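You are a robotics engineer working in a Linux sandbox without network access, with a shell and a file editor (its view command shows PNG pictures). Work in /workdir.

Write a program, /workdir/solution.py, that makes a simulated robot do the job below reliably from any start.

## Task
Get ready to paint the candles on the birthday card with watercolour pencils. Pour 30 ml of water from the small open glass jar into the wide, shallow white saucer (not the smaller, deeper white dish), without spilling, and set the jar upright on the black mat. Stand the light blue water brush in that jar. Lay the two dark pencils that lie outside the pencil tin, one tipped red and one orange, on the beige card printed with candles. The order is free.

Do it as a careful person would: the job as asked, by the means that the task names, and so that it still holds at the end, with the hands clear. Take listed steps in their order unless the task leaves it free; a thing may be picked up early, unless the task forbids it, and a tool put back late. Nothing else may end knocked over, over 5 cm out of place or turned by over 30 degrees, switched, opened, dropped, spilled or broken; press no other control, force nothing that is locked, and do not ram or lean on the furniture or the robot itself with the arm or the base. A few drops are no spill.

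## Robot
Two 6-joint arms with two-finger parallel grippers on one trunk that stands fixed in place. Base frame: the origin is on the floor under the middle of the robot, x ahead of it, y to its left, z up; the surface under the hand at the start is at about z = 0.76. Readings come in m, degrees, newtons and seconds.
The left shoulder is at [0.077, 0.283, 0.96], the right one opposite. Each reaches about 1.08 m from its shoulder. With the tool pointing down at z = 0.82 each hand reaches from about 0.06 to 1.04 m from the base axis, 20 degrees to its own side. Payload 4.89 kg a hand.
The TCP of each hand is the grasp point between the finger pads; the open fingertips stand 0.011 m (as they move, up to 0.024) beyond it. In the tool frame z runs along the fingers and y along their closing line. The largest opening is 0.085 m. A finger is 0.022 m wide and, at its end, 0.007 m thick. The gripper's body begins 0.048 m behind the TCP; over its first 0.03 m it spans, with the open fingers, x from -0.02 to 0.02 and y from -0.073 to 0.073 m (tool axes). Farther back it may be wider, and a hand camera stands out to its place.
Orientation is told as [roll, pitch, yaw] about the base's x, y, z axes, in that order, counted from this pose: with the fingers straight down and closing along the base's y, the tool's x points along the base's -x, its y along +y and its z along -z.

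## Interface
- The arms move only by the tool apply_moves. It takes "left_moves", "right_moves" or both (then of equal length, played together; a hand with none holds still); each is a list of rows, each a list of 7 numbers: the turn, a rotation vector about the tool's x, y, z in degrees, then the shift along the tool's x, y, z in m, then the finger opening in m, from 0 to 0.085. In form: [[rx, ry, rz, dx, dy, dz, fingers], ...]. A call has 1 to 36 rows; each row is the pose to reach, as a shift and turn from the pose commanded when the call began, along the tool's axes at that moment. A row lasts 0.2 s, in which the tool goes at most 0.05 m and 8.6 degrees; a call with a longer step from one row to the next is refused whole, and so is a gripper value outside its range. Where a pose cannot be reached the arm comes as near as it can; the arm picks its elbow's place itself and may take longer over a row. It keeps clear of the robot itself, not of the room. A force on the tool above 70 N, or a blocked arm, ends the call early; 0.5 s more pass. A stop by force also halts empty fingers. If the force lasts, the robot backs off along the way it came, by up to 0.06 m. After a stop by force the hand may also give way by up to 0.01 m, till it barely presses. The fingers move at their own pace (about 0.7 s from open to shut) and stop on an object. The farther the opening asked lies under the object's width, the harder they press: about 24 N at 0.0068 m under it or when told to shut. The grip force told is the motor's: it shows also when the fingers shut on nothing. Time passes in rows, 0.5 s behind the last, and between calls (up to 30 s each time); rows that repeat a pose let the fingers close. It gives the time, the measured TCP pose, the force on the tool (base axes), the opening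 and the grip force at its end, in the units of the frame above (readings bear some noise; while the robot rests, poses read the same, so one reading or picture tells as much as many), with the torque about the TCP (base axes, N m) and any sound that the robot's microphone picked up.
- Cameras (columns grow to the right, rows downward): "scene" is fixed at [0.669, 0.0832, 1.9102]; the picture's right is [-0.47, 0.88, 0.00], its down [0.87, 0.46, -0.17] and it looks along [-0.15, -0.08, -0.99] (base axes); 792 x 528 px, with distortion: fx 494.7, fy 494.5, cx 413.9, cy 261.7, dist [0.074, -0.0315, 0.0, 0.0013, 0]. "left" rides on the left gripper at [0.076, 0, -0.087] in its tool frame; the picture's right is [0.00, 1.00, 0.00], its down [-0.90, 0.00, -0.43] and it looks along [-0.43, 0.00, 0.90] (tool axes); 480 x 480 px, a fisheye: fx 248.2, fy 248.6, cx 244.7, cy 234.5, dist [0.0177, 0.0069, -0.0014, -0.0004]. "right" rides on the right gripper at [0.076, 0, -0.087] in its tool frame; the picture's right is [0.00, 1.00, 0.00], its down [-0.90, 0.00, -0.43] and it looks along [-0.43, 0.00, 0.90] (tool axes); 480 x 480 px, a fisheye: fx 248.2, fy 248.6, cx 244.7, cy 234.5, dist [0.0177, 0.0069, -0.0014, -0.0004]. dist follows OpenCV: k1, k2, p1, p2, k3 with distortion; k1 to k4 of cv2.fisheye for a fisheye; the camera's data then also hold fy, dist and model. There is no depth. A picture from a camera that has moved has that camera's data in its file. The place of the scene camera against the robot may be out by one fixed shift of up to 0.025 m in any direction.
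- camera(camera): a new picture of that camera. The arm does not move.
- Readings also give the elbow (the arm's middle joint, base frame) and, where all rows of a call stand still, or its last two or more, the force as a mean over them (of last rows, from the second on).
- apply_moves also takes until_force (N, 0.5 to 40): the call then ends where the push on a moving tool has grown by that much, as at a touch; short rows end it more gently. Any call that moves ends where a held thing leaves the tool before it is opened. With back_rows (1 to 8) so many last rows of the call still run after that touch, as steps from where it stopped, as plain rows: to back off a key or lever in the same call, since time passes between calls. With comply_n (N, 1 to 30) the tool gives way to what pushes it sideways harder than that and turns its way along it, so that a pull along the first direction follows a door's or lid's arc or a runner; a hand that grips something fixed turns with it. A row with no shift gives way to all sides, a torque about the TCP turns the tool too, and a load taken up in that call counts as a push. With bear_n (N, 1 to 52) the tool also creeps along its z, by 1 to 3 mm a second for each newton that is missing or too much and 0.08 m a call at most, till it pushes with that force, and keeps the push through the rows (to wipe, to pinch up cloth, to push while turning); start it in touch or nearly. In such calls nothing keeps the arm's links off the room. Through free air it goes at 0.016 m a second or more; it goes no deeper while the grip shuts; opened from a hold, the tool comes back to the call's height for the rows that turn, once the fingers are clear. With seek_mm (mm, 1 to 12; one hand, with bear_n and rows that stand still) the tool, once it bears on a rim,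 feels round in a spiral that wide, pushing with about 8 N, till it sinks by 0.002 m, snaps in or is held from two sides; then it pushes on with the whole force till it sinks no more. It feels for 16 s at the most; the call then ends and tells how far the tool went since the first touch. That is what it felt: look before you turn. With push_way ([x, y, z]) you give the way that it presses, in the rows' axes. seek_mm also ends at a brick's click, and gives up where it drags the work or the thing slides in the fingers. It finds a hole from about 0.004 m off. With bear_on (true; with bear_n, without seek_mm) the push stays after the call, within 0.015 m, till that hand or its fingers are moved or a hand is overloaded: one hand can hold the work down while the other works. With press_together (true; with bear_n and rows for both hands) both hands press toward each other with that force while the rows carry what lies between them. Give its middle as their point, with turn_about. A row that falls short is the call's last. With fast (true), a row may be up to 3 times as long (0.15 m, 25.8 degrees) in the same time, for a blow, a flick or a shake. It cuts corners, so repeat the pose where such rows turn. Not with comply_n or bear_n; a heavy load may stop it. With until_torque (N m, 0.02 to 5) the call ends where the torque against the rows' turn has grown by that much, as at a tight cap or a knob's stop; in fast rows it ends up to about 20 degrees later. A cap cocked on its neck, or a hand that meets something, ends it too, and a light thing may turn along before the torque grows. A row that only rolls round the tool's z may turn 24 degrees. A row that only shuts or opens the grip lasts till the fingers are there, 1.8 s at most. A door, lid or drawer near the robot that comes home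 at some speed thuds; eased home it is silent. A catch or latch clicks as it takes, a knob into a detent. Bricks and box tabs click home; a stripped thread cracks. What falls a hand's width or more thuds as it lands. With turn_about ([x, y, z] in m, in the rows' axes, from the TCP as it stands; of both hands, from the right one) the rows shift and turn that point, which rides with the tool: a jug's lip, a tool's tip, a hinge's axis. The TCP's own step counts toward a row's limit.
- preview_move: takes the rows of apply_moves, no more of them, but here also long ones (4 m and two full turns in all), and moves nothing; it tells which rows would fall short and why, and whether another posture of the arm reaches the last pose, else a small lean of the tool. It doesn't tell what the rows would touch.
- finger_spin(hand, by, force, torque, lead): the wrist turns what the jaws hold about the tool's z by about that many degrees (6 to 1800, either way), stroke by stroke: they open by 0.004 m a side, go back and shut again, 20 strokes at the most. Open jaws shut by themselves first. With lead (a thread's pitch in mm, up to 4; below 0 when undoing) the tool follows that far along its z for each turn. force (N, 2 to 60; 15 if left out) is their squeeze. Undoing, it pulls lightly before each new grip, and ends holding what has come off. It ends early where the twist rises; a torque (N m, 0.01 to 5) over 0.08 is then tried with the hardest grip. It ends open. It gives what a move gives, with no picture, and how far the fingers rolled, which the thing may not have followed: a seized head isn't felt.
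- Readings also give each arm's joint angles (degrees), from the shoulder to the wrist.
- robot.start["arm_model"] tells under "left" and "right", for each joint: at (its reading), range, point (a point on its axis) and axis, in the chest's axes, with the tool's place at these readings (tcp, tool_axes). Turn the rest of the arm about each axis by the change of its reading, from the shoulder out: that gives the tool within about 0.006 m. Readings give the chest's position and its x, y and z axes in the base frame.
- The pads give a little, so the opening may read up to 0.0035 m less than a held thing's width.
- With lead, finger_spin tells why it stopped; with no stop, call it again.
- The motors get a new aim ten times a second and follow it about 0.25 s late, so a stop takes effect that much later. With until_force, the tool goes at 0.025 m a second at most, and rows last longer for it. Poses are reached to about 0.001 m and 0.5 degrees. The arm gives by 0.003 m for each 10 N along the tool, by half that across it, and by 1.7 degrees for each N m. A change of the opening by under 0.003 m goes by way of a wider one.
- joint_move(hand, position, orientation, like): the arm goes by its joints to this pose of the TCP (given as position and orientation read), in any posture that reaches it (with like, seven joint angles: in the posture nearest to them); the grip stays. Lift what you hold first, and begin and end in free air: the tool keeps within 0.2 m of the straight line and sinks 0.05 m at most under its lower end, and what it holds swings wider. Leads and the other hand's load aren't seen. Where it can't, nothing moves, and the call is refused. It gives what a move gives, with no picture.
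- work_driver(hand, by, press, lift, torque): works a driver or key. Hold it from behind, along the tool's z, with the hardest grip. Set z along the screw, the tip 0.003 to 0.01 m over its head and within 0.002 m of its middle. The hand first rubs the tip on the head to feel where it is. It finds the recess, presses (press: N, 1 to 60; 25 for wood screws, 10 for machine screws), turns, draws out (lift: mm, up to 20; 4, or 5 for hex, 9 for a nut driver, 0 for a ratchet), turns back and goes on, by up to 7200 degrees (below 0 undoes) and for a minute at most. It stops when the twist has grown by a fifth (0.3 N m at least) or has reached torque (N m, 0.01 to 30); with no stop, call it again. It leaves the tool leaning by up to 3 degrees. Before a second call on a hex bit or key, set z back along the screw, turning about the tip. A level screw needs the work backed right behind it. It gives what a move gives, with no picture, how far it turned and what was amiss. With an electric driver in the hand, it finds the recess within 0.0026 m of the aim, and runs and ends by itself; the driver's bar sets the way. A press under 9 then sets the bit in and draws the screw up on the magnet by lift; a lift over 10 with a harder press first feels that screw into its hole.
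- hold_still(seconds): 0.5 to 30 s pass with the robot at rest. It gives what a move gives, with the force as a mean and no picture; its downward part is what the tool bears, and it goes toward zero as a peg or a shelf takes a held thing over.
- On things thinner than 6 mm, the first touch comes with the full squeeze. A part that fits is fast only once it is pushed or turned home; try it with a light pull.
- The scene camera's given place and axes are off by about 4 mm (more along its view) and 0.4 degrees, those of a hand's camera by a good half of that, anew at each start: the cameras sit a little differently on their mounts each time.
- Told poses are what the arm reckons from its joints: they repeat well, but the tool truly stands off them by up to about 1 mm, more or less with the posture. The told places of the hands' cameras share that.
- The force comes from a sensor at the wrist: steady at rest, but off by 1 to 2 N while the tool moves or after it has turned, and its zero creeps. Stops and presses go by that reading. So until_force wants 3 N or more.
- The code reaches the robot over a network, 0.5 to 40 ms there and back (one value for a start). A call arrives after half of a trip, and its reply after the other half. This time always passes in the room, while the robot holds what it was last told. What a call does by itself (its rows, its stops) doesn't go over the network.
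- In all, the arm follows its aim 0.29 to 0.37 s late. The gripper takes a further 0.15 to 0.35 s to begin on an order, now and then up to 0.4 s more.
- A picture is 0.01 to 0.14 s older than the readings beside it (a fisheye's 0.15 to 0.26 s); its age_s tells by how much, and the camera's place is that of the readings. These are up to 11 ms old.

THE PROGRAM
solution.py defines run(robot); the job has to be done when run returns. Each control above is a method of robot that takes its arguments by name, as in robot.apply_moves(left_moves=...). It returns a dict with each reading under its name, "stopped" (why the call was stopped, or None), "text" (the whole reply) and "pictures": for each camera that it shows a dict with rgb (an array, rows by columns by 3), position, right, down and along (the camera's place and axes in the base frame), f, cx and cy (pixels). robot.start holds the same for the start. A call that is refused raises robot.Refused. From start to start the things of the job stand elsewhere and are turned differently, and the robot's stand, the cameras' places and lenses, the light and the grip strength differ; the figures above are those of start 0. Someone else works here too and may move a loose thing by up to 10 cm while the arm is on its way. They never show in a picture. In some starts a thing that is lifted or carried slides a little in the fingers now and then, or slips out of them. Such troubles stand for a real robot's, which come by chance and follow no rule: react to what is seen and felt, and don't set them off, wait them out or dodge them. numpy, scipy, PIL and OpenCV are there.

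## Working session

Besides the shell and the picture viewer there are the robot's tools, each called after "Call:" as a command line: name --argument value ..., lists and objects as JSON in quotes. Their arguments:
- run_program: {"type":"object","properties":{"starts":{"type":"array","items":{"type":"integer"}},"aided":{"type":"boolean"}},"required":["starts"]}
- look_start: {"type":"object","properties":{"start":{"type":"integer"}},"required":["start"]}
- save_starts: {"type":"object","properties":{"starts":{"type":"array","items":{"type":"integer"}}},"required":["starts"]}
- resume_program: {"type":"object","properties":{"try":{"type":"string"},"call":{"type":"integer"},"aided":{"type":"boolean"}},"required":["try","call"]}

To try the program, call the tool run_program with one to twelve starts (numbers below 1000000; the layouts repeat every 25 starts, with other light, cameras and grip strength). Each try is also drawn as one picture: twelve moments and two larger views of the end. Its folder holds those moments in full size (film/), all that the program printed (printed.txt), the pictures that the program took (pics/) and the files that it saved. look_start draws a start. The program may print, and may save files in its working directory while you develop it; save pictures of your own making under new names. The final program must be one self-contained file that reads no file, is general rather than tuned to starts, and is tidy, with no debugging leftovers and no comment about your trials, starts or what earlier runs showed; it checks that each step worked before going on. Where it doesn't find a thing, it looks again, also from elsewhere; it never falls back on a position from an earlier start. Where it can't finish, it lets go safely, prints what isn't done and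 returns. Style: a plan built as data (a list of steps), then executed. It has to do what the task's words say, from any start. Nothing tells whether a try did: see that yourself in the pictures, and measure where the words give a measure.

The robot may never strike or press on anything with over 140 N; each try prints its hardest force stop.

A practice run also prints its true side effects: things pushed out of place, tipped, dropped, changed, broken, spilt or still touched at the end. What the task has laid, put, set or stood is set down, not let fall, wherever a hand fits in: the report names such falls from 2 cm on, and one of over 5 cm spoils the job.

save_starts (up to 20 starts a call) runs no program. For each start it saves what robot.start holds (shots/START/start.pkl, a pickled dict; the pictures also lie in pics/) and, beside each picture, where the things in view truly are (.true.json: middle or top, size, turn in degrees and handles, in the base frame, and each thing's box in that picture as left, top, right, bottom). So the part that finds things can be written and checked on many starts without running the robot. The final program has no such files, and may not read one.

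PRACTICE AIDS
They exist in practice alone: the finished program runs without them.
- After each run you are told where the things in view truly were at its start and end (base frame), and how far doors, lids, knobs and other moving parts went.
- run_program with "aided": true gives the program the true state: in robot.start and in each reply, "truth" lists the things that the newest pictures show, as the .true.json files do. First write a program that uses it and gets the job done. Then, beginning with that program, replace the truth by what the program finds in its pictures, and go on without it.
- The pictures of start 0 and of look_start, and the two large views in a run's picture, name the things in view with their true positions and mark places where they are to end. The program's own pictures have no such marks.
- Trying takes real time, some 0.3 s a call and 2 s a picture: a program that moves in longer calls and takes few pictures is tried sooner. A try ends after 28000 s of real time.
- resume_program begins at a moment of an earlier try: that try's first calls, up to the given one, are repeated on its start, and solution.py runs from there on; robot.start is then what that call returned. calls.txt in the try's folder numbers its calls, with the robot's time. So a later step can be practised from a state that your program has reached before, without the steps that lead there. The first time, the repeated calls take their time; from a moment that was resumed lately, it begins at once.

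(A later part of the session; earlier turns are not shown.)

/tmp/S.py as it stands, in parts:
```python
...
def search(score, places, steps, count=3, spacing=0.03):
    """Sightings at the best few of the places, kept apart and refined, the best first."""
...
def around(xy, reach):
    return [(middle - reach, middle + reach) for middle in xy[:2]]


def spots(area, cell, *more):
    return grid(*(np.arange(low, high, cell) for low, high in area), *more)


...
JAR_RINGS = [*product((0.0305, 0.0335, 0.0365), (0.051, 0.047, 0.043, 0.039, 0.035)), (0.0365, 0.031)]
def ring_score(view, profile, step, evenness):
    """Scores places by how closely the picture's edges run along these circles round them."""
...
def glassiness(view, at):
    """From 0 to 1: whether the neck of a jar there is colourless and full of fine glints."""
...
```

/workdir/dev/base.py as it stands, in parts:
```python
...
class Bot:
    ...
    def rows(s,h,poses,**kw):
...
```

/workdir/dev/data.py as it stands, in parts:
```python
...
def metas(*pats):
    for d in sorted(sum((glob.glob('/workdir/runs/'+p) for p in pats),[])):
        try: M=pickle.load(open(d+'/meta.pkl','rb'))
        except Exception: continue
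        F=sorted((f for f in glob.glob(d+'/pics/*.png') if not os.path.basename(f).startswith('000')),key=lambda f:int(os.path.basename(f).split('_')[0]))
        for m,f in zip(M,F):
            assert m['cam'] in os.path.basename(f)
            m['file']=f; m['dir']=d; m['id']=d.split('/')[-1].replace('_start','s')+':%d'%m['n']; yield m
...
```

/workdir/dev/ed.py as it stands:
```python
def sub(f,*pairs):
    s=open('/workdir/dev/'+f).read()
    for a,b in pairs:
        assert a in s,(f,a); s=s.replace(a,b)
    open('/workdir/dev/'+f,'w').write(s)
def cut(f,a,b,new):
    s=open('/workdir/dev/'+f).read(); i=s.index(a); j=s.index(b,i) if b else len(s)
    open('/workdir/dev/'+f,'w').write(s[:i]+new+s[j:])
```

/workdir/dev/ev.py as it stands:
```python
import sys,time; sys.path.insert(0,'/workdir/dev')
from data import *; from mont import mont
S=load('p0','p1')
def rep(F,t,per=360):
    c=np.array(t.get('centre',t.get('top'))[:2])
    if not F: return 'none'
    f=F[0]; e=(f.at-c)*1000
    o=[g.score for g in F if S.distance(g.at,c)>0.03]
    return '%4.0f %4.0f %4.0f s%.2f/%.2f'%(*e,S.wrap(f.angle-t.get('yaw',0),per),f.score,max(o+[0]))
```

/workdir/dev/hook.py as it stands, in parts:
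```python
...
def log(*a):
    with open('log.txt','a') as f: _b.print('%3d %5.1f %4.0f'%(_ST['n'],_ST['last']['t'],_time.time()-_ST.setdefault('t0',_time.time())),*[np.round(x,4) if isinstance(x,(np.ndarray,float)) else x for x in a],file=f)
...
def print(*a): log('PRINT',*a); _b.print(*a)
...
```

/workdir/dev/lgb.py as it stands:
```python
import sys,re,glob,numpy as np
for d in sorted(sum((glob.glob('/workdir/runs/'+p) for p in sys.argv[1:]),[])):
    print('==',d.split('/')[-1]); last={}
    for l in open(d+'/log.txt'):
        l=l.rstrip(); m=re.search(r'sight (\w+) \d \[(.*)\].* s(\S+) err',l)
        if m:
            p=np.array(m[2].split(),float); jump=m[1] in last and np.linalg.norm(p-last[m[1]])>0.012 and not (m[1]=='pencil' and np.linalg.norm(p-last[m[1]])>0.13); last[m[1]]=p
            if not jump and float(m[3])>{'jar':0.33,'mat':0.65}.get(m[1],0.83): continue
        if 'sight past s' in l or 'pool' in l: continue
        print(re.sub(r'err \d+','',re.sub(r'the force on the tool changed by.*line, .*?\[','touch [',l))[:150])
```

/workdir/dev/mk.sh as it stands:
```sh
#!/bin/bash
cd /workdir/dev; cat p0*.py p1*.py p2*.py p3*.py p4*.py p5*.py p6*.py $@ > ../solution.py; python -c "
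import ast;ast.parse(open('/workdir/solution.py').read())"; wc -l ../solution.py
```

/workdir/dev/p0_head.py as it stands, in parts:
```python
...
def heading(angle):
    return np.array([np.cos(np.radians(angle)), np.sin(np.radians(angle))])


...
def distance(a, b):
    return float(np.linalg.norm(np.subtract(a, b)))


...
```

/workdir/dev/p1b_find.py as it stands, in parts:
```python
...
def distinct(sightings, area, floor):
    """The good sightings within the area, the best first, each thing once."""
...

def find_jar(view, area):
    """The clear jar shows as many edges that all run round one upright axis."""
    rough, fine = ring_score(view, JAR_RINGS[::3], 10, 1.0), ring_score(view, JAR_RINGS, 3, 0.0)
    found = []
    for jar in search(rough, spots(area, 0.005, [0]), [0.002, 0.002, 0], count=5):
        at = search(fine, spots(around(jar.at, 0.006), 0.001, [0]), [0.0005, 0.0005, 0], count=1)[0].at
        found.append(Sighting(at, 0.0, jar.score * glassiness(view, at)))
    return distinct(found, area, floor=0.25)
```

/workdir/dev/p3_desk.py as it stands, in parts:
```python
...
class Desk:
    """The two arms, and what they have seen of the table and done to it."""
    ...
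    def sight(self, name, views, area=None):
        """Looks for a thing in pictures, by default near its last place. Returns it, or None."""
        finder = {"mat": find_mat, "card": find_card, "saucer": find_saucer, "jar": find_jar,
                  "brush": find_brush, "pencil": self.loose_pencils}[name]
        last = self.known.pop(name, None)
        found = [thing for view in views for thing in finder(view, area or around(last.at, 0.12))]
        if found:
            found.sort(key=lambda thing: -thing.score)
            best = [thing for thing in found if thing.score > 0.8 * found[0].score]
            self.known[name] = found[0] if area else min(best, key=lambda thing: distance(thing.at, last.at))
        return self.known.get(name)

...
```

```bash
cd /workdir; python dev/lgb.py '027*' | head -150
```

```text
== 027_start56
 36  77.6  126     seat [ 0. -0.  2.] p-38.0 r0.2 m0.48
 38  79.3  133     seat [ 1. -1.  2.] p-38.0 r0.2 m0.54
 40  81.1  139     seat [ 4. -0.  2.] p-38.0 r0.0 m0.47
 42  82.8  145     seat [ 4. -0.  2.] p-38.0 r0.0 m0.49
 44  84.5  152     seat [5. 1. 2.] p-38.0 r0.2 m0.50
 46  86.2  158     seat [0. 0. 5.] p-38.0 r0.1 m0.50
 48  87.9  164     seat [-0. -0.  4.] p-38.0 r0.1 m0.49
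 50  89.6  171     seat [ 0. -0.  4.] p-38.0 r0.1 m0.48
 52  91.4  177     seat [-0. -0.  5.] p-38.0 r0.1 m0.46
 54  93.1  183     seat [ 4. -1.  2.] p-38.0 r-0.1 m0.47
 55  97.1  190 STOP stopped in row 15 (left hand): touch [0.3, -0.7, 0.4] [0.8, -1.6, 0.1]
 63 119.0  222 sight jar 1 [0.675 0.206] 0 s0.60  0.3s
 70 130.1  244     seat [3. 0. 2.] p-25.0 r0.0 m0.83
106 169.7  633     seat [5. 0. 2.] p-25.0 r0.0 m0.73
139 202.4  863 STOP stopped in row 15 (right hand): touch [-0.8, -1.7, -0.8] [-0.1, 0.6, 0.3]
220 342.1 1136 PRINT Done; about 31 ml poured.
== 027_start57
 41  69.3  181     seat [ 2. -0.  6.] p-24.0 r0.2 m0.74
 78 111.8  655 STOP stopped in row 14 (right hand): touch [0.2, 0.1, 0.3] [0.4, 0.3, -1.2]
 85 124.5  680 sight jar 1 [0.616 0.138] 0 s0.52  0.4s
159 255.5  981 PRINT Done; about 30 ml poured.
== 027_start58
 25  52.4   83     seat [5. 1. 5.] p-24.5 r-0.2 m0.70
 88 124.8  700 STOP stopped in row 14 (right hand): touch [-0.5, 0.4, 0.4] [-0.5, 0.3, 0.7]
 95 138.6  727 sight jar 1 [0.573 0.2  ] 0 s0.52  0.4s
169 273.6 1028 sight jar 1 [0.573 0.2  ] 0 s0.31  0.5s
170 280.3 1036 PRINT Done; about 29 ml poured.
== 027_start59
 84 113.3  675 STOP stopped in row 14 (right hand): touch [-0.4, -0.1, -0.4] [-0.3, 0.7, 0.1]
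 91 125.8  708 sight jar 1 [0.573 0.294] 0 s0.51  0.4s
164 249.4 1017 PRINT Done; about 28 ml poured.
== 027_start60
 25  50.2   85     seat [3. 1. 4.] p-24.8 r0.2 m0.78
 41  70.2  236     seat [ 5. -1.  4.] p-25.4 r-0.9 m0.68
 51  85.0  484     seat [ 6. -1.  2.] p-24.9 r-2.1 m0.81
 76 108.8  647 STOP stopped in row 14 (right hand): touch [0.1, 0.2, -1.0] [0.1, 0.4, 0.4]
 83 121.5  675 sight jar 1 [0.671 0.241] 0 s0.53  0.4s
156 247.4  973 PRINT Done; about 28 ml poured.
== 027_start61
 40  79.9  138     seat [1. 1. 5.] p-23.8 r0.2 m0.70
103 150.4  745 STOP stopped in row 14 (left hand): touch [0.3, 0.8, -1.7] [-0.1, 0.1, 0.0]
110 163.4  771 sight jar 1 [0.622 0.3  ] 0 s0.58  0.5s
128 194.7  857 sight jar 1 [0.622 0.299] 0 s0.27  0.4s
183 290.4 1063 PRINT Done; about 28 ml poured.
== 027_start62
 55  84.2  321     seat [ 2. -0.  7.] p-24.5 r0.2 m0.70
 90 120.6  680 STOP stopped in row 14 (right hand): touch [-0.4, 0.0, 0.1] [-0.2, -0.1, 0.5]
 97 133.2  706 sight jar 1 [0.627 0.254] 0 s0.54  0.4s
170 257.1  993 PRINT Done; about 29 ml poured.
== 027_start63
 27  54.7   94     seat [ 3. -0.  6.] p-25.5 r0.0 m0.76
 86 121.5  690 STOP stopped in row 14 (right hand): touch [0.4, -0.1, -0.2] [0.7, 0.1, 0.8]
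 93 134.6  716 sight jar 1 [0.725 0.203] 0 s0.55  0.4s
167 267.1 1023 PRINT Done; about 31 ml poured.
== 027_start64
 51  82.1  225     seat [ 2. -1.  6.] p-25.0 r-0.5 m0.74
 90 128.0  698 STOP stopped in row 13 (right hand): touch [0.4, -0.2, 0.0] [0.2, -0.6, 0.3]
 97 141.3  727 sight jar 1 [0.628 0.255] 0 s0.60  0.4s
170 272.9 1045 PRINT Done; about 31 ml poured.
== 027_start65
 84 116.1  652 STOP stopped in row 15 (right hand): touch [0.2, 0.2, 0.0] [0.1, -0.2, 0.6]
 91 128.7  684 sight jar 1 [0.724 0.193] 0 s0.49  0.4s
165 257.0 1006 PRINT Done; about 30 ml poured.
== 027_start67
 93 127.4  677 STOP stopped in row 14 (left hand): touch [0.1, 0.0, -0.1] [-0.6, -0.4, 0.3]
100 139.9  706 sight jar 1 [0.524 0.297] 0 s0.62  0.4s
172 257.3 1004 PRINT Done; about 30 ml poured.
== 027_start68
 25  52.7   71     seat [-2.  0.  5.] p-44.0 r0.2 m0.44
 27  54.5   79     seat [ 2. -0.  6.] p-44.0 r0.2 m0.36
 29  56.3   86     seat [-2.  0.  5.] p-44.0 r0.8 m0.40
 31  58.1   92     seat [-2.  1.  5.] p-44.0 r1.0 m0.42
 33  59.7   99     seat [8. 2. 7.] p-44.0 r-1.2 m0.44
 35  61.5  104     seat [-2. -0.  5.] p-44.0 r0.0 m0.38
 37  63.3  110     seat [ 2. -0.  6.] p-44.0 r-0.5 m0.37
 39  65.0  117     seat [ 2. -0.  6.] p-44.0 r-0.2 m0.41
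 41  66.8  123     seat [ 3. -0.  6.] p-44.0 r-0.2 m0.47
 43  68.6  129     seat [-1.  0.  5.] p-44.0 r0.1 m0.48
 45  70.4  136     seat [ 3. -1.  6.] p-44.0 r-0.1 m0.46
 47  72.1  142     seat [-3.  2.  5.] p-44.0 r0.1 m0.47
 49  73.3  146     seat [-2. -1.  5.] p-44.0 r-0.1 m0.46
 50  77.1  152 STOP stopped in row 14 (right hand): touch [0.5, 0.1, -0.2] [0.2, -0.1, 0.1]
 57  89.9  172 sight jar 1 [0.676 0.289] 0 s0.55  0.4s
129 171.7  810 STOP stopped in row 15 (right hand): touch [0.3, -0.2, 0.3] [-0.2, -0.3, 0.7]
209 312.9 1089 PRINT Done; about 29 ml poured.
```

```bash
cd /workdir/dev; cat > t_marg.py <<'E'
from ev import *
import re,collections
D=collections.defaultdict(list)
for d in sorted(glob.glob('/workdir/runs/02[347]*')):
    tags={m['n']:m['stack'] for m in metas(os.path.basename(d))}
    for l in open(d+'/log.txt'):
        m=re.search(r'^\s*(\d+).*sight (\w+) (\d) .* s(\S+) err',l)
        if m:
            st=tags[int(m[1])]; k=next((x for x in st if x in('survey','approach','brush_is_in_jar','stand_brush','jar_is_on_mat','pencils_on_card','water_is_poured')),'?')
            D[m[2],k].append(float(m[4]))
        m=re.search(r'past s(\S+)',l)
        if m: D['saucer','past'].append(float(m[1]))
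for k,v in sorted(D.items()): print(k,len(v),sorted(v)[:5],np.median(v))
R=[]
for m,v in views(S,(m for m in metas('024*','027*') if m['stack'][0]=='stand_brush' or 'brush_is_in_jar' in m['stack'][:3])):
    l=[l for l in open(m['dir']+'/log.txt') if re.match(r'\s*%d .*sight jar'%m['n'],l)][0]; c=np.array(re.search(r'\[(.*)\]',l)[1].split(),float)
    F=S.search(S.ring_score(v,S.JAR_RINGS[::3],10,1.0),S.spots(S.around(c,0.12),0.005,[0]),[0.002,0.002,0],count=5)
    F=[(f.score,S.glassiness(v,f.at),S.distance(f.at,c)) for f in F]
    t=min(F,key=lambda f:f[2]); R.append((t[0]*t[1],t[1],max(f[0]*f[1] for f in F if f[2]>0.012),m['id'],m['n'],m['stack'][0]))
R.sort()
for r in R[:8]: print('%.2f g%.2f false %.2f %s %s %s'%r)
print(sorted(round(r[2],2) for r in R)[-8:])
E
python t_marg.py
```

```text
('brush', 'approach') 90 [0.86, 0.86, 0.87, 0.87, 0.88] 0.97
('brush', 'survey') 41 [0.88, 0.91, 0.91, 0.91, 0.92] 0.97
('card', 'jar_is_on_mat') 12 [0.92, 0.93, 0.94, 0.94, 0.94] 0.945
('card', 'pencils_on_card') 149 [0.89, 0.9, 0.9, 0.91, 0.91] 0.93
('card', 'survey') 41 [0.89, 0.89, 0.9, 0.91, 0.92] 0.95
('jar', 'approach') 90 [0.47, 0.48, 0.48, 0.49, 0.49] 0.56
('jar', 'brush_is_in_jar') 104 [0.3, 0.31, 0.34, 0.35, 0.35] 0.45
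('jar', 'jar_is_on_mat') 32 [0.44, 0.48, 0.48, 0.48, 0.49] 0.535
('jar', 'stand_brush') 32 [0.27, 0.29, 0.34, 0.38, 0.39] 0.445
('jar', 'survey') 41 [0.36, 0.38, 0.39, 0.4, 0.4] 0.5
('mat', 'survey') 32 [0.72, 0.72, 0.74, 0.74, 0.74] 0.77
('pencil', 'approach') 151 [0.41, 0.42, 0.48, 0.59, 0.66] 1.0
('saucer', 'past') 32 [0.98, 1.0, 1.0, 1.0, 1.0] 1.0
('saucer', 'survey') 41 [0.94, 0.94, 0.95, 0.96, 0.96] 0.98
('saucer', 'water_is_poured') 66 [0.93, 0.93, 0.95, 0.95, 0.96] 0.99
0.31 g1.00 false 0.08 027s58:169 169 look_at
0.32 g0.80 false 0.07 027s61:128 128 stand_brush
0.34 g1.00 false 0.06 027s65:110 110 stand_brush
0.35 g1.00 false 0.05 024s54:166 166 look_at
0.35 g1.00 false 0.05 024s51:118 118 look_at
0.35 g1.00 false 0.03 024s55:101 101 stand_brush
0.36 g0.88 false 0.02 024s51:110 110 stand_brush
0.36 g1.00 false 0.05 024s54:120 120 look_at
[np.float32(0.09), np.float32(0.09), np.float32(0.09), np.float32(0.09), np.float32(0.1), np.float32(0.1), np.float32(0.1), np.float32(0.15)]
```

```bash
cd /workdir/dev; python - <<'E'
from ed import *
sub('p1b_find.py',("def find_jar(view, area):","def find_jar(view, area, floor=0.25):"),("    return distinct(found, area, floor=0.25)","    return distinct(found, area, floor)"))
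sub('p3_desk.py',('''"saucer": find_saucer, "jar": find_jar,
                  "brush": find_brush, "pencil": self.loose_pencils}[name]''','''"saucer": find_saucer, "brush": find_brush,
                  "jar": find_jar if area else partial(find_jar, floor=0.17), "pencil": self.loose_pencils}[name]'''))
E
cat > inject2.py <<'E'


LIMIT=520
def _rng(start): return _ST.setdefault('rng',np.random.default_rng(int(abs(start['left_position'][0])*1e4+abs(start['pictures']['left']['f'])*1e3)))
def _mode(start):
    if 'mode' not in _ST:
        r=_rng(start); _ST['mode']=int(r.integers(3)); _ST['when']=int(r.integers(2,17)); log('MODE',_ST['mode'],_ST['when'])
    return _ST['mode']
def _inject(spy,kw):
    if _mode(spy.start)==0: return
    f=_sys._getframe(); st=[]
    while f and len(st)<9: st.append(f.f_code.co_name); f=f.f_back
    k=[k for k in kw if k.endswith('_moves')][0]; rows=kw[k]
    if st[5]!='carry': return
    c=_ST['c']=_ST.get('c',0)+1
    if c!=_ST['when']: return
    spy._r.apply_moves(**{k:[r[:6]+[0.085] for r in rows]+[rows[-1][:6]+[0.085]]*3})
    rep=spy._r.apply_moves(**{k:[[0,0,0,0.0,0,-0.04,0.085],[0,0,0,0.0,0,-0.075,0.085]]})
    rep=spy._r.apply_moves(**{k:[[0]*7]})
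    return dict(rep,stopped='INJECTED jar drop')
def _shift(desk,name,key):
    if _mode(desk.robot.start) or key in _ST or name not in desk.known: return
    _ST[key]=1; r=_ST['rng']; s=desk.known[name]; d=r.uniform(0.04,0.1)*heading(r.uniform(0,360))
    desk.known[name]=s._replace(at=s.at+d,angle=s.angle+(r.uniform(-25,25) if name not in('jar','saucer') else 0)); log('SHIFT',name,d)
_appr=Desk.approach
def _a(self,name,plan,heights):
    _shift(self,name,'a'+name); r=_appr(self,name,plan,heights)
    if name=='jar': _shift(self,'saucer','s')
    return r
Desk.approach=_a
_pinch=pinch
def pinch(desk,name,*a):
    r=_pinch(desk,name,*a); _shift(desk,{'brush':'jar','pencil':'card'}[name],'p'+name); return r
E
./mk.sh hook.py inject2.py
```

```text
1480 ../solution.py
```

Call:
run_program --starts '[75,76,77,78,79,80,82,83,84,85,87,88]' --aided true

```text
start 75: the program ran to its end; ended at 326 s after 200 calls; force stops 0; side effects: none; picture: runs/028_start75/film.png
truly, at the start (base frame, m): water jar middle [0.925, -0.035, 0.788], turned 70.0 degrees; mixing saucer middle [0.675, -0.29, 0.768], turned -90.0 degrees; craft mat top [0.838, 0.137, 0.762], turned -90.0 degrees; water brush middle [0.712, 0.072, 0.769], turned -91.0 degrees; scarlet pencil middle [0.397, 0.289, 0.763], turned -60.0 degrees; birthday card middle [0.85, 0.085, 0.763], its own corners [[0.731, 0.133, 0.763], [0.757, -0.004, 0.763], [0.969, 0.036, 0.763], [0.943, 0.173, 0.763]], 100% lying open; orange pencil middle [0.403, -0.167, 0.763], turned -86.0 degrees; brush cap middle [0.65, -0.157, 0.768], turned 10.0 degrees; lemon pencil middle [0.738, 0.364, 0.769], turned -119.0 degrees; yellow pencil middle [0.745, 0.359, 0.769], turned -119.0 degrees; cherry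 pencil middle [0.767, 0.347, 0.769], turned -119.0 degrees; magenta pencil middle [0.774, 0.343, 0.769], turned -119.0 degrees; crimson pencil middle [0.781, 0.34, 0.769], turned -119.0 degrees; violet pencil middle [0.788, 0.334, 0.769], turned -119.0 degrees; indigo pencil middle [0.795, 0.331, 0.769], turned -119.0 degrees; cobalt pencil middle [0.804, 0.329, 0.769], turned -119.0 degrees
truly, at the end (base frame, m): water jar middle [0.678, 0.203, 0.788], turned 110.0 degrees; mixing saucer middle [0.675, -0.29, 0.768], turned -90.0 degrees; craft mat top [0.838, 0.137, 0.762], turned -90.0 degrees; water brush middle [0.675, 0.174, 0.82], turned 77.0 degrees; scarlet pencil middle [0.847, 0.105, 0.767], turned 10.0 degrees; birthday card middle [0.85, 0.085, 0.763], its own corners [[0.731, 0.133, 0.763], [0.757, -0.004, 0.763], [0.969, 0.036, 0.763], [0.943, 0.173, 0.763]], 100% lying open; orange pencil middle [0.853, 0.067, 0.767], turned 10.0 degrees; sponge middle [0.66, -0.42, 0.776]; paint rag middle [0.665, -0.585, 0.762], its own corners [[0.595, -0.523, 0.76], [0.594, -0.53, 0.762], [0.598, -0.529, 0.764], [0.601, -0.525, 0.765]], 27% lying open
truly, parts that move: small spray bottle trigger turns from 0 (shut) to 20 (open) degrees: -0 at the start, -0 to -0 on the way, -0 at the end; heat tool switch slides from 0 (shut) to 12 (open) mm: 0 at the start, 0 to 0 on the way, 0 at the end
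Trouble: the right hand did not get there: INJECTED jar drop
Done; about 31 ml poured.

start 76: the program ran to its end; ended at 286 s after 188 calls; force stops 0; side effects: none; picture: runs/028_start76/film.png
truly, at the start (base frame, m): water jar middle [1.002, 0.062, 0.788], turned -106.0 degrees; mixing saucer middle [0.677, -0.128, 0.768], turned -91.0 degrees; craft mat top [0.838, 0.287, 0.762], turned -90.0 degrees; water brush middle [0.712, 0.222, 0.769], turned -84.0 degrees; scarlet pencil middle [0.415, 0.183, 0.763], turned -76.0 degrees; birthday card middle [0.85, 0.235, 0.763], its own corners [[0.731, 0.283, 0.763], [0.757, 0.146, 0.763], [0.969, 0.186, 0.763], [0.943, 0.323, 0.763]], 100% lying open; orange pencil middle [0.531, -0.062, 0.763], turned -38.0 degrees; sponge middle [0.66, -0.27, 0.776]; small spray bottle trigger middle [0.791, -0.48, 0.94], turned to -0.0 degrees (shut 0.0, open 20.0); brush cap middle [0.65, -0.007, 0.768], turned 10.0 degrees; paint rag middle [0.665, -0.435, 0.762], its own corners [[0.595, -0.373, 0.76], [0.594, -0.38, 0.762], [0.598, -0.379, 0.764], [0.602, -0.375, 0.765]], 27% lying open; heat tool switch middle [0.91, -0.232, 0.81], slid to 0.0 (shut 0.0, open 0.012); lemon pencil middle [0.738, 0.514, 0.769], turned -119.0 degrees; yellow pencil middle [0.745, 0.509, 0.769], turned -119.0 degrees; heat tool middle [0.896, -0.229, 0.783], turned -10.0 degrees; cherry pencil middle [0.767, 0.497, 0.769], turned -119.0 degrees
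truly, at the end (base frame, m): water jar middle [0.672, 0.344, 0.788], turned -62.0 degrees; mixing saucer middle [0.677, -0.128, 0.768], turned -91.0 degrees; craft mat top [0.838, 0.287, 0.762], turned -90.0 degrees; water brush middle [0.666, 0.316, 0.82], turned 84.0 degrees; scarlet pencil middle [0.852, 0.215, 0.767], turned 11.0 degrees; birthday card middle [0.85, 0.235, 0.763], its own corners [[0.731, 0.283, 0.763], [0.757, 0.146, 0.763], [0.969, 0.186, 0.763], [0.943, 0.323, 0.763]], 100% lying open; orange pencil middle [0.847, 0.253, 0.767], turned 11.0 degrees; paint rag middle [0.665, -0.435, 0.762], its own corners [[0.595, -0.373, 0.76], [0.594, -0.38, 0.762], [0.598, -0.379, 0.764], [0.602, -0.375, 0.765]], 27% lying open; small spray bottle trigger middle [0.791, -0.48, 0.94], turned to -0.0 degrees (shut 0.0, open 20.0)
truly, parts that move: small spray bottle trigger turns from 0 (shut) to 20 (open) degrees: -0 at the start, -0 to -0 on the way, -0 at the end; heat tool switch slides from 0 (shut) to 12 (open) mm: 0 at the start, 0 to 0 on the way, 0 at the end
Trouble: the left hand did not get there: INJECTED jar drop
Done; about 31 ml poured.

start 77: the program ran to its end; ended at 396 s after 274 calls; force stops 0; side effects: none; picture: runs/028_start77/film.png
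truly, at the start (base frame, m): water jar middle [0.973, -0.041, 0.788], turned 26.0 degrees; mixing saucer middle [0.675, -0.24, 0.768], turned -90.0 degrees; craft mat top [0.838, 0.187, 0.762], turned -90.0 degrees; water brush middle [0.712, 0.123, 0.769], turned -86.0 degrees; scarlet pencil middle [0.347, 0.187, 0.763], turned 85.0 degrees; birthday card middle [0.85, 0.135, 0.763], its own corners [[0.731, 0.184, 0.763], [0.757, 0.046, 0.763], [0.969, 0.086, 0.763], [0.943, 0.223, 0.763]], 100% lying open; orange pencil middle [0.481, 0.042, 0.763], turned 52.0 degrees; brush cap middle [0.65, -0.107, 0.768], turned 10.0 degrees; sponge middle [0.66, -0.37, 0.776]; lemon pencil middle [0.738, 0.414, 0.769], turned -119.0 degrees; yellow pencil middle [0.745, 0.41, 0.769], turned -119.0 degrees; cherry pencil middle [0.767, 0.397, 0.769], turned -119.0 degrees; magenta pencil middle [0.774, 0.393, 0.769], turned -119.0 degrees; crimson pencil middle [0.781, 0.39, 0.769], turned -119.0 degrees; violet pencil middle [0.788, 0.385, 0.769], turned -119.0 degrees; indigo pencil middle [0.795, 0.381, 0.769], turned -119.0 degrees
truly, at the end (base frame, m): water jar middle [0.672, 0.243, 0.788], turned -14.0 degrees; mixing saucer middle [0.675, -0.24, 0.768], turned -90.0 degrees; craft mat top [0.838, 0.187, 0.762], turned -90.0 degrees; water brush middle [0.67, 0.213, 0.82], turned 87.0 degrees; scarlet pencil middle [0.846, 0.156, 0.767], turned 11.0 degrees; birthday card middle [0.85, 0.135, 0.763], its own corners [[0.731, 0.184, 0.763], [0.757, 0.046, 0.763], [0.969, 0.086, 0.763], [0.943, 0.223, 0.763]], 100% lying open; orange pencil middle [0.851, 0.115, 0.767], turned 11.0 degrees; paint rag middle [0.665, -0.535, 0.762], its own corners [[0.595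, -0.473, 0.76], [0.594, -0.48, 0.762], [0.598, -0.479, 0.764], [0.602, -0.475, 0.765]], 27% lying open; sponge middle [0.648, -0.366, 0.776]
truly, parts that move: small spray bottle trigger turns from 0 (shut) to 20 (open) degrees: -0 at the start, -0 to -0 on the way, -0 at the end; heat tool switch slides from 0 (shut) to 12 (open) mm: 0 at the start, 0 to 0 on the way, 0 at the end
Done; about 33 ml poured.

start 78: the program ran to its end; ended at 597 s after 382 calls; force stops 0; side effects: spilled 7 ml or g; something was spilt; picture: runs/028_start78/film.png
truly, at the start (base frame, m): water jar middle [0.957, -0.047, 0.788], turned -167.0 degrees; mixing saucer middle [0.675, -0.29, 0.768], turned -90.0 degrees; craft mat top [0.838, 0.137, 0.762], turned -90.0 degrees; water brush middle [0.712, 0.072, 0.769], turned -87.0 degrees; scarlet pencil middle [0.443, 0.263, 0.763], turned -160.0 degrees; birthday card middle [0.85, 0.085, 0.763], its own corners [[0.731, 0.133, 0.763], [0.757, -0.004, 0.763], [0.969, 0.036, 0.763], [0.943, 0.173, 0.763]], 100% lying open; orange pencil middle [0.471, -0.266, 0.763], turned 173.0 degrees; lemon pencil middle [0.738, 0.364, 0.769], turned -119.0 degrees; yellow pencil middle [0.745, 0.359, 0.769], turned -119.0 degrees; cherry pencil middle [0.767, 0.347, 0.769], turned -119.0 degrees; magenta pencil middle [0.774, 0.343, 0.769], turned -119.0 degrees; crimson pencil middle [0.781, 0.34, 0.769], turned -119.0 degrees; violet pencil middle [0.788, 0.334, 0.769], turned -119.0 degrees; indigo pencil middle [0.795, 0.331, 0.769], turned -119.0 degrees; cobalt pencil middle [0.804, 0.329, 0.769], turned -119.0 degrees; navy pencil middle [0.81, 0.323, 0.769], turned -119.0 degrees
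truly, at the end (base frame, m): water jar middle [0.676, 0.198, 0.788], turned 136.0 degrees; mixing saucer middle [0.675, -0.289, 0.768], turned -91.0 degrees; craft mat top [0.838, 0.137, 0.762], turned -90.0 degrees; water brush middle [0.673, 0.169, 0.82], turned 41.0 degrees; scarlet pencil middle [0.848, 0.104, 0.767], turned -170.0 degrees; birthday card middle [0.85, 0.085, 0.763], its own corners [[0.731, 0.133, 0.763], [0.757, -0.004, 0.763], [0.969, 0.036, 0.763], [0.943, 0.173, 0.763]], 100% lying open; orange pencil middle [0.854, 0.066, 0.767], turned -170.0 degrees; sponge middle [0.66, -0.42, 0.776]; paint rag middle [0.665, -0.585, 0.762], its own corners [[0.595, -0.523, 0.76], [0.594, -0.53, 0.762], [0.598, -0.529, 0.764], [0.601, -0.525, 0.765]], 27% lying open
truly, parts that move: small spray bottle trigger turns from 0 (shut) to 20 (open) degrees: -0 at the start, -0 to -0 on the way, -0 at the end; heat tool switch slides from 0 (shut) to 12 (open) mm: 0 at the start, 0 to 0 on the way, 0 at the end
Trouble: the right hand did not get there: INJECTED jar drop
Done; about 29 ml poured.

start 79: the program ran to its end; ended at 278 s after 182 calls; force stops 0; side effects: none; picture: runs/028_start79/film.png
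truly, at the start (base frame, m): water jar middle [0.969, -0.159, 0.788], turned 120.0 degrees; mixing saucer middle [0.626, -0.293, 0.768], turned 97.0 degrees; craft mat top [0.838, 0.137, 0.762], turned -90.0 degrees; water brush middle [0.712, 0.073, 0.769], turned -86.0 degrees; scarlet pencil middle [0.431, 0.389, 0.763], turned 146.0 degrees; birthday card middle [0.85, 0.085, 0.763], its own corners [[0.731, 0.134, 0.763], [0.757, -0.004, 0.763], [0.969, 0.036, 0.763], [0.943, 0.173, 0.763]], 100% lying open; orange pencil middle [0.463, -0.288, 0.763], turned 93.0 degrees; brush cap middle [0.65, -0.157, 0.768], turned 10.0 degrees; lemon pencil middle [0.738, 0.364, 0.769], turned -119.0 degrees; yellow pencil middle [0.745, 0.36, 0.769], turned -119.0 degrees; cherry pencil middle [0.767, 0.347, 0.769], turned -119.0 degrees; magenta pencil middle [0.774, 0.343, 0.769], turned -119.0 degrees; crimson pencil middle [0.781, 0.34, 0.769], turned -119.0 degrees; violet pencil middle [0.788, 0.335, 0.769], turned -119.0 degrees; indigo pencil middle [0.795, 0.331, 0.769], turned -119.0 degrees; cobalt pencil middle [0.804, 0.329, 0.769], turned -119.0 degrees
truly, at the end (base frame, m): water jar middle [0.674, 0.197, 0.788], turned 144.0 degrees; mixing saucer middle [0.626, -0.293, 0.768], turned 97.0 degrees; craft mat top [0.838, 0.138, 0.762], turned -90.0 degrees; water brush middle [0.669, 0.168, 0.82], turned 87.0 degrees; scarlet pencil middle [0.852, 0.065, 0.767], turned -170.0 degrees; birthday card middle [0.85, 0.085, 0.763], its own corners [[0.731, 0.134, 0.763], [0.757, -0.004, 0.763], [0.969, 0.036, 0.763], [0.943, 0.173, 0.763]], 100% lying open; orange pencil middle [0.851, 0.105, 0.767], turned -171.0 degrees; sponge middle [0.66, -0.42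, 0.776]; paint rag middle [0.665, -0.585, 0.762], its own corners [[0.595, -0.523, 0.76], [0.594, -0.53, 0.762], [0.598, -0.529, 0.764], [0.602, -0.525, 0.765]], 27% lying open; small spray bottle trigger middle [0.791, -0.63, 0.94], turned to -0.0 degrees (shut 0.0, open 20.0)
truly, parts that move: small spray bottle trigger turns from 0 (shut) to 20 (open) degrees: -0 at the start, -0 to -0 on the way, -0 at the end; heat tool switch slides from 0 (shut) to 12 (open) mm: 0 at the start, 0 to 0 on the way, 0 at the end
Done; about 31 ml poured.

start 80: the program ran to its end; ended at 436 s after 273 calls; force stops 0; side effects: none; picture: runs/028_start80/film.png
truly, at the start (base frame, m): water jar middle [0.774, -0.133, 0.788], turned -101.0 degrees; mixing saucer middle [0.625, -0.24, 0.768], turned -90.0 degrees; craft mat top [0.788, 0.187, 0.762], turned -90.0 degrees; water brush middle [0.662, 0.122, 0.769], turned -96.0 degrees; scarlet pencil middle [0.343, 0.221, 0.763], turned 158.0 degrees; birthday card middle [0.8, 0.135, 0.763], its own corners [[0.681, 0.183, 0.763], [0.707, 0.046, 0.763], [0.919, 0.086, 0.763], [0.893, 0.223, 0.763]], 100% lying open; orange pencil middle [0.341, -0.211, 0.763], turned 8.0 degrees; brush cap middle [0.6, -0.107, 0.768], turned 10.0 degrees; sponge middle [0.61, -0.37, 0.776]; scrap paper middle [0.741, -0.042, 0.763], its own corners [[0.64, 0.038, 0.763], [0.627, -0.102, 0.763], [0.842, -0.121, 0.763], [0.855, 0.018, 0.763]], 100% lying open; heat tool middle [0.846, -0.329, 0.783], turned -10.0 degrees; small spray bottle trigger middle [0.741, -0.58, 0.94], turned to -0.0 degrees (shut 0.0, open 20.0); craft mat middle [0.789, 0.187, 0.761], turned -90.0 degrees; yellow pencil middle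 [0.695, 0.409, 0.769], turned -119.0 degrees; lemon pencil middle [0.688, 0.414, 0.769], turned -119.0 degrees; cherry pencil middle [0.717, 0.397, 0.769], turned -119.0 degrees
truly, at the end (base frame, m): water jar middle [0.628, 0.254, 0.788], turned -63.0 degrees; mixing saucer middle [0.625, -0.24, 0.768], turned -90.0 degrees; craft mat top [0.788, 0.187, 0.762], turned -90.0 degrees; water brush middle [0.628, 0.225, 0.82], turned 83.0 degrees; scarlet pencil middle [0.803, 0.118, 0.767], turned -169.0 degrees; birthday card middle [0.8, 0.135, 0.763], its own corners [[0.681, 0.183, 0.763], [0.707, 0.046, 0.763], [0.919, 0.086, 0.763], [0.893, 0.223, 0.763]], 100% lying open; orange pencil middle [0.798, 0.153, 0.767], turned 11.0 degrees; paint rag middle [0.615, -0.535, 0.762], its own corners [[0.545, -0.473, 0.76], [0.544, -0.48, 0.762], [0.548, -0.479, 0.764], [0.552, -0.475, 0.765]], 27% lying open; small spray bottle trigger middle [0.741, -0.58, 0.94], turned to -0.0 degrees (shut 0.0, open 20.0); sponge middle [0.61, -0.37, 0.776]; lemon pencil middle [0.688, 0.414, 0.769], turned -119.0 degrees; pencil tin lid middle [0.675, 0.665, 0.763], turned -86.0 degrees; yellow pencil middle [0.695, 0.409, 0.769], turned -119.0 degrees
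truly, parts that move: small spray bottle trigger turns from 0 (shut) to 20 (open) degrees: -0 at the start, -0 to -0 on the way, -0 at the end; heat tool switch slides from 0 (shut) to 12 (open) mm: 0 at the start, 0 to 0 on the way, 0 at the end
Trouble: the jar is no longer under the brush
Done; about 28 ml poured.

start 82: the program ran to its end; ended at 345 s after 200 calls; force stops 0; side effects: none; picture: runs/028_start82/film.png
truly, at the start (base frame, m): water jar middle [0.796, -0.229, 0.788], turned 134.0 degrees; mixing saucer middle [0.625, -0.34, 0.768], turned -90.0 degrees; craft mat top [0.788, 0.087, 0.762], turned -90.0 degrees; water brush middle [0.662, 0.022, 0.769], turned -95.0 degrees; scarlet pencil middle [0.364, 0.308, 0.763], turned -21.0 degrees; birthday card middle [0.8, 0.035, 0.763], its own corners [[0.681, 0.083, 0.763], [0.707, -0.054, 0.763], [0.919, -0.014, 0.763], [0.893, 0.123, 0.763]], 100% lying open; orange pencil middle [0.32, 0.029, 0.763], turned -76.0 degrees; lemon pencil middle [0.688, 0.314, 0.769], turned -119.0 degrees; yellow pencil middle [0.695, 0.309, 0.769], turned -119.0 degrees; cherry pencil middle [0.717, 0.297, 0.769], turned -119.0 degrees; magenta pencil middle [0.724, 0.293, 0.769], turned -119.0 degrees; crimson pencil middle [0.731, 0.29, 0.769], turned -119.0 degrees; violet pencil middle [0.738, 0.284, 0.769], turned -119.0 degrees; indigo pencil middle [0.745, 0.281, 0.769], turned -119.0 degrees; cobalt pencil middle [0.754, 0.279, 0.769], turned -119.0 degrees; navy pencil middle [0.76, 0.273, 0.769], turned -119.0 degrees
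truly, at the end (base frame, m): water jar middle [0.62, 0.143, 0.788], turned -159.0 degrees; mixing saucer middle [0.625, -0.34, 0.768], turned -90.0 degrees; craft mat top [0.788, 0.087, 0.762], turned -90.0 degrees; water brush middle [0.614, 0.115, 0.82], turned 77.0 degrees; scarlet pencil middle [0.797, 0.054, 0.767], turned 10.0 degrees; birthday card middle [0.8, 0.035, 0.763], its own corners [[0.681, 0.083, 0.763], [0.707, -0.054, 0.763], [0.919, -0.014, 0.763], [0.893, 0.123, 0.763]], 100% lying open; orange pencil middle [0.805, 0.015, 0.767], turned 11.0 degrees; sponge middle [0.61, -0.47, 0.776]; paint rag middle [0.615, -0.635, 0.762], its own corners [[0.545, -0.573, 0.76], [0.544, -0.58, 0.762], [0.548, -0.579, 0.764], [0.551, -0.575, 0.765]], 27% lying open; small spray bottle trigger middle [0.741, -0.68, 0.94], turned to -0.0 degrees (shut 0.0, open 20.0); pencil tin lid middle [0.675, 0.565, 0.763], turned -86.0 degrees
truly, parts that move: small spray bottle trigger turns from 0 (shut) to 20 (open) degrees: -0 at the start, -0 to -0 on the way, -0 at the end; heat tool switch slides from 0 (shut) to 12 (open) mm: 0 at the start, 0 to 0 on the way, 0 at the end
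Trouble: the right hand did not get there: INJECTED jar drop
Done; about 28 ml poured.

start 83: the program ran to its end; ended at 367 s after 216 calls; force stops 0; side effects: none; picture: runs/028_start83/film.png
truly, at the start (base frame, m): water jar middle [0.72, -0.001, 0.789], turned -175.0 degrees; mixing saucer middle [0.504, -0.298, 0.768], turned 178.0 degrees; craft mat top [0.738, 0.137, 0.762], turned -90.0 degrees; water brush middle [0.612, 0.072, 0.769], turned -96.0 degrees; scarlet pencil middle [0.375, 0.459, 0.763], turned -24.0 degrees; birthday card middle [0.75, 0.085, 0.763], its own corners [[0.631, 0.133, 0.763], [0.657, -0.004, 0.763], [0.869, 0.036, 0.763], [0.843, 0.173, 0.763]], 100% lying open; orange pencil middle [0.397, -0.165, 0.763], turned -178.0 degrees; lemon pencil middle [0.638, 0.364, 0.769], turned -119.0 degrees; yellow pencil middle [0.645, 0.359, 0.769], turned -119.0 degrees; cherry pencil middle [0.667, 0.347, 0.769], turned -119.0 degrees; magenta pencil middle [0.674, 0.343, 0.769], turned -119.0 degrees; crimson pencil middle [0.681, 0.34, 0.769], turned -119.0 degrees; violet pencil middle [0.688, 0.335, 0.769], turned -119.0 degrees; brush cap middle [0.55, -0.157, 0.768], turned 10.0 degrees; indigo pencil middle [0.695, 0.331, 0.769], turned -119.0 degrees; cobalt pencil middle [0.704, 0.329, 0.769], turned -119.0 degrees
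truly, at the end (base frame, m): water jar middle [0.569, 0.19, 0.788], turned -131.0 degrees; mixing saucer middle [0.504, -0.298, 0.768], turned 178.0 degrees; craft mat top [0.738, 0.137, 0.762], turned -90.0 degrees; water brush middle [0.564, 0.161, 0.82], turned 83.0 degrees; scarlet pencil middle [0.746, 0.105, 0.767], turned 10.0 degrees; birthday card middle [0.75, 0.085, 0.763], its own corners [[0.631, 0.133, 0.763], [0.657, -0.004, 0.763], [0.869, 0.036, 0.763], [0.843, 0.173, 0.763]], 100% lying open; orange pencil middle [0.756, 0.064, 0.767], turned -169.0 degrees; small spray bottle trigger middle [0.691, -0.63, 0.94], turned to -0.0 degrees (shut 0.0, open 20.0); sponge middle [0.56, -0.42, 0.776]; paint rag middle [0.565, -0.585, 0.762], its own corners [[0.495, -0.523, 0.76], [0.494, -0.53, 0.762], [0.498, -0.529, 0.764], [0.501, -0.525, 0.765]], 27% lying open; pencil tin lid middle [0.625, 0.615, 0.763], turned -86.0 degrees; lemon pencil middle [0.638, 0.364, 0.769], turned -119.0 degrees; small spray bottle middle [0.72, -0.64, 0.872], turned -20.0 degrees; yellow pencil middle [0.645, 0.359, 0.769], turned -119.0 degrees; chipboard gift tag middle [0.56, 0.785, 0.761], turned -82.0 degrees; cherry pencil middle [0.667, 0.347, 0.769], turned -119.0 degrees
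truly, parts that move: small spray bottle trigger turns from 0 (shut) to 20 (open) degrees: -0 at the start, -0 to -0 on the way, -0 at the end; heat tool switch slides from 0 (shut) to 12 (open) mm: 0 at the start, 0 to 0 on the way, 0 at the end
Trouble: the right hand did not get there: INJECTED jar drop
Done; about 29 ml poured.

start 84: the program ran to its end; ended at 323 s after 200 calls; force stops 0; side effects: none; picture: runs/028_start84/film.png
truly, at the start (base frame, m): water jar middle [0.847, -0.047, 0.788], turned -30.0 degrees; mixing saucer middle [0.575, -0.19, 0.768], turned -90.0 degrees; craft mat top [0.738, 0.237, 0.762], turned -90.0 degrees; water brush middle [0.612, 0.172, 0.769], turned -88.0 degrees; scarlet pencil middle [0.33, 0.353, 0.763], turned -97.0 degrees; birthday card middle [0.75, 0.185, 0.763], its own corners [[0.631, 0.233, 0.763], [0.657, 0.096, 0.763], [0.869, 0.136, 0.763], [0.843, 0.273, 0.763]], 100% lying open; orange pencil middle [0.358, -0.109, 0.763], turned 175.0 degrees; lemon pencil middle [0.638, 0.464, 0.769], turned -119.0 degrees; yellow pencil middle [0.645, 0.459, 0.769], turned -119.0 degrees; cherry pencil middle [0.667, 0.447, 0.769], turned -119.0 degrees; magenta pencil middle [0.674, 0.443, 0.769], turned -119.0 degrees; crimson pencil middle [0.681, 0.44, 0.769], turned -119.0 degrees; violet pencil middle [0.688, 0.435, 0.769], turned -119.0 degrees; indigo pencil middle [0.695, 0.431, 0.769], turned -119.0 degrees; cobalt pencil middle [0.704, 0.429, 0.769], turned -119.0 degrees; navy pencil middle [0.71, 0.423, 0.769], turned -119.0 degrees
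truly, at the end (base frame, m): water jar middle [0.573, 0.299, 0.788], turned 20.0 degrees; mixing saucer middle [0.575, -0.19, 0.768], turned -90.0 degrees; craft mat top [0.738, 0.237, 0.762], turned -90.0 degrees; water brush middle [0.573, 0.269, 0.82], turned 99.0 degrees; scarlet pencil middle [0.751, 0.165, 0.767], turned -170.0 degrees; birthday card middle [0.75, 0.185, 0.763], its own corners [[0.631, 0.233, 0.763], [0.657, 0.096, 0.763], [0.869, 0.136, 0.763], [0.843, 0.273, 0.763]], 100% lying open; orange pencil middle [0.747, 0.202, 0.767], turned -170.0 degrees; small spray bottle trigger middle [0.691, -0.53, 0.94], turned to -0.0 degrees (shut 0.0, open 20.0); paint rag middle [0.565, -0.485, 0.762], its own corners [[0.495, -0.423, 0.76], [0.494, -0.43, 0.762], [0.498, -0.429, 0.764], [0.502, -0.425, 0.765]], 27% lying open; sponge middle [0.56, -0.32, 0.776]; lemon pencil middle [0.638, 0.464, 0.769], turned -119.0 degrees; yellow pencil middle [0.645, 0.459, 0.769], turned -119.0 degrees; small spray bottle middle [0.72, -0.54, 0.872], turned -20.0 degrees; cherry pencil middle [0.667, 0.447, 0.769], turned -119.0 degrees; magenta pencil middle [0.674, 0.443, 0.769], turned -119.0 degrees; crimson pencil middle [0.681, 0.44, 0.769], turned -119.0 degrees
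truly, parts that move: small spray bottle trigger turns from 0 (shut) to 20 (open) degrees: -0 at the start, -0 to -0 on the way, -0 at the end; heat tool switch slides from 0 (shut) to 12 (open) mm: 0 at the start, 0 to 0 on the way, 0 at the end
Trouble: the right hand did not get there: INJECTED jar drop
Done; about 29 ml poured.

start 85: the program ran to its end; ended at 408 s after 304 calls; force stops 0; side effects: none; picture: runs/028_start85/film.png
truly, at the start (base frame, m): water jar middle [0.816, -0.121, 0.788], turned 167.0 degrees; mixing saucer middle [0.7, -0.239, 0.768], turned -89.0 degrees; craft mat top [0.838, 0.187, 0.762], turned -90.0 degrees; water brush middle [0.712, 0.122, 0.769], turned -96.0 degrees; scarlet pencil middle [0.416, 0.224, 0.763], turned 163.0 degrees; birthday card middle [0.85, 0.135, 0.763], its own corners [[0.731, 0.183, 0.763], [0.757, 0.046, 0.763], [0.969, 0.086, 0.763], [0.943, 0.223, 0.763]], 100% lying open; orange pencil middle [0.41, 0.06, 0.763], turned -169.0 degrees; lemon pencil middle [0.738, 0.414, 0.769], turned -119.0 degrees; yellow pencil middle [0.745, 0.409, 0.769], turned -119.0 degrees; cherry pencil middle [0.767, 0.397, 0.769], turned -119.0 degrees; magenta pencil middle [0.774, 0.393, 0.769], turned -119.0 degrees; crimson pencil middle [0.781, 0.39, 0.769], turned -119.0 degrees; violet pencil middle [0.788, 0.384, 0.769], turned -119.0 degrees; indigo pencil middle [0.795, 0.381, 0.769], turned -119.0 degrees; cobalt pencil middle [0.804, 0.379, 0.769], turned -119.0 degrees; navy pencil middle [0.81, 0.373, 0.769], turned -119.0 degrees
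truly, at the end (base frame, m): water jar middle [0.67, 0.239, 0.788], turned -174.0 degrees; mixing saucer middle [0.7, -0.239, 0.768], turned -90.0 degrees; craft mat top [0.838, 0.187, 0.762], turned -90.0 degrees; water brush middle [0.666, 0.21, 0.82], turned 92.0 degrees; scarlet pencil middle [0.847, 0.151, 0.767], turned -170.0 degrees; birthday card middle [0.85, 0.135, 0.763], its own corners [[0.731, 0.183, 0.763], [0.757, 0.046, 0.763], [0.969, 0.086, 0.763], [0.943, 0.223, 0.763]], 100% lying open; orange pencil middle [0.852, 0.116, 0.767], turned -170.0 degrees; paint rag middle [0.665, -0.535, 0.762], its own corners [[0.595, -0.473, 0.76], [0.594, -0.48, 0.762], [0.598, -0.479, 0.764], [0.602, -0.475, 0.765]], 27% lying open; sponge middle [0.66, -0.37, 0.776]
truly, parts that move: small spray bottle trigger turns from 0 (shut) to 20 (open) degrees: -0 at the start, -0 to -0 on the way, -0 at the end; heat tool switch slides from 0 (shut) to 12 (open) mm: 0 at the start, 0 to 0 on the way, 0 at the end
Done; about 28 ml poured.

start 87: the program ran to its end; ended at 281 s after 184 calls; force stops 0; side effects: none; picture: runs/028_start87/film.png
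truly, at the start (base frame, m): water jar middle [0.976, -0.027, 0.788], turned 79.0 degrees; mixing saucer middle [0.625, -0.24, 0.768], turned -90.0 degrees; craft mat top [0.788, 0.187, 0.762], turned -90.0 degrees; water brush middle [0.662, 0.122, 0.769], turned -82.0 degrees; scarlet pencil middle [0.455, 0.367, 0.763], turned 16.0 degrees; birthday card middle [0.8, 0.135, 0.763], its own corners [[0.681, 0.183, 0.763], [0.707, 0.046, 0.763], [0.919, 0.086, 0.763], [0.893, 0.223, 0.763]], 100% lying open; orange pencil middle [0.46, 0.089, 0.763], turned 82.0 degrees; sponge middle [0.61, -0.37, 0.776]; brush cap middle [0.6, -0.107, 0.768], turned 10.0 degrees; lemon pencil middle [0.688, 0.414, 0.769], turned -119.0 degrees; yellow pencil middle [0.695, 0.409, 0.769], turned -119.0 degrees; cherry pencil middle [0.717, 0.397, 0.769], turned -119.0 degrees; magenta pencil middle [0.724, 0.393, 0.769], turned -119.0 degrees; heat tool switch middle [0.86, -0.332, 0.81], slid to 0.0 (shut 0.0, open 0.012); crimson pencil middle [0.731, 0.39, 0.769], turned -119.0 degrees; violet pencil middle [0.738, 0.384, 0.769], turned -119.0 degrees
truly, at the end (base frame, m): water jar middle [0.625, 0.248, 0.788], turned 104.0 degrees; mixing saucer middle [0.625, -0.24, 0.768], turned -90.0 degrees; craft mat top [0.788, 0.187, 0.762], turned -90.0 degrees; water brush middle [0.621, 0.219, 0.82], turned 77.0 degrees; scarlet pencil middle [0.797, 0.154, 0.767], turned 10.0 degrees; birthday card middle [0.8, 0.135, 0.763], its own corners [[0.681, 0.183, 0.763], [0.707, 0.046, 0.763], [0.919, 0.086, 0.763], [0.893, 0.223, 0.763]], 100% lying open; orange pencil middle [0.805, 0.115, 0.767], turned 10.0 degrees; paint rag middle [0.615, -0.535, 0.762], its own corners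 [[0.545, -0.473, 0.76], [0.544, -0.48, 0.762], [0.548, -0.479, 0.764], [0.552, -0.475, 0.765]], 27% lying open; sponge middle [0.61, -0.37, 0.776]; lemon pencil middle [0.688, 0.414, 0.769], turned -119.0 degrees; pencil tin lid middle [0.675, 0.665, 0.763], turned -86.0 degrees; yellow pencil middle [0.695, 0.409, 0.769], turned -119.0 degrees
truly, parts that move: heat tool switch slides from 0 (shut) to 12 (open) mm: 0 at the start, 0 to 0 on the way, 0 at the end; small spray bottle trigger turns from 0 (shut) to 20 (open) degrees: -0 at the start, -0 to -0 on the way, -0 at the end
Done; about 28 ml poured.

start 88: the program ran to its end; ended at 279 s after 186 calls; force stops 0; side effects: none; picture: runs/028_start88/film.png
truly, at the start (base frame, m): water jar middle [0.972, -0.1, 0.788], turned -16.0 degrees; mixing saucer middle [0.725, -0.29, 0.768], turned -90.0 degrees; craft mat top [0.888, 0.137, 0.762], turned -90.0 degrees; water brush middle [0.762, 0.072, 0.769], turned -91.0 degrees; scarlet pencil middle [0.474, 0.273, 0.763], turned -7.0 degrees; birthday card middle [0.9, 0.085, 0.763], its own corners [[0.781, 0.133, 0.763], [0.807, -0.004, 0.763], [1.019, 0.036, 0.763], [0.993, 0.173, 0.763]], 100% lying open; orange pencil middle [0.618, -0.27, 0.763], turned -108.0 degrees; sponge middle [0.71, -0.42, 0.776]; lemon pencil middle [0.788, 0.364, 0.769], turned -119.0 degrees; yellow pencil middle [0.795, 0.359, 0.769], turned -119.0 degrees; cherry pencil middle [0.817, 0.347, 0.769], turned -119.0 degrees; magenta pencil middle [0.824, 0.343, 0.769], turned -119.0 degrees; crimson pencil middle [0.831, 0.34, 0.769], turned -119.0 degrees; violet pencil middle [0.838, 0.334, 0.769], turned -119.0 degrees; indigo pencil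 middle [0.845, 0.331, 0.769], turned -119.0 degrees; cobalt pencil middle [0.854, 0.329, 0.769], turned -119.0 degrees
truly, at the end (base frame, m): water jar middle [0.723, 0.199, 0.788], turned 10.0 degrees; mixing saucer middle [0.725, -0.29, 0.768], turned -90.0 degrees; craft mat top [0.888, 0.137, 0.762], turned -90.0 degrees; water brush middle [0.717, 0.17, 0.82], turned 103.0 degrees; scarlet pencil middle [0.905, 0.066, 0.767], turned 10.0 degrees; birthday card middle [0.9, 0.085, 0.763], its own corners [[0.781, 0.133, 0.763], [0.807, -0.004, 0.763], [1.019, 0.036, 0.763], [0.993, 0.173, 0.763]], 100% lying open; orange pencil middle [0.896, 0.104, 0.767], turned -170.0 degrees; sponge middle [0.71, -0.42, 0.776]
truly, parts that move: heat tool switch slides from 0 (shut) to 12 (open) mm: 0 at the start, 0 to 0 on the way, 0 at the end; small spray bottle trigger turns from 0 (shut) to 20 (open) degrees: -0 at the start, -0 to -0 on the way, -0 at the end
Trouble: the right hand did not get there: INJECTED jar drop
Done; about 32 ml poured.
```

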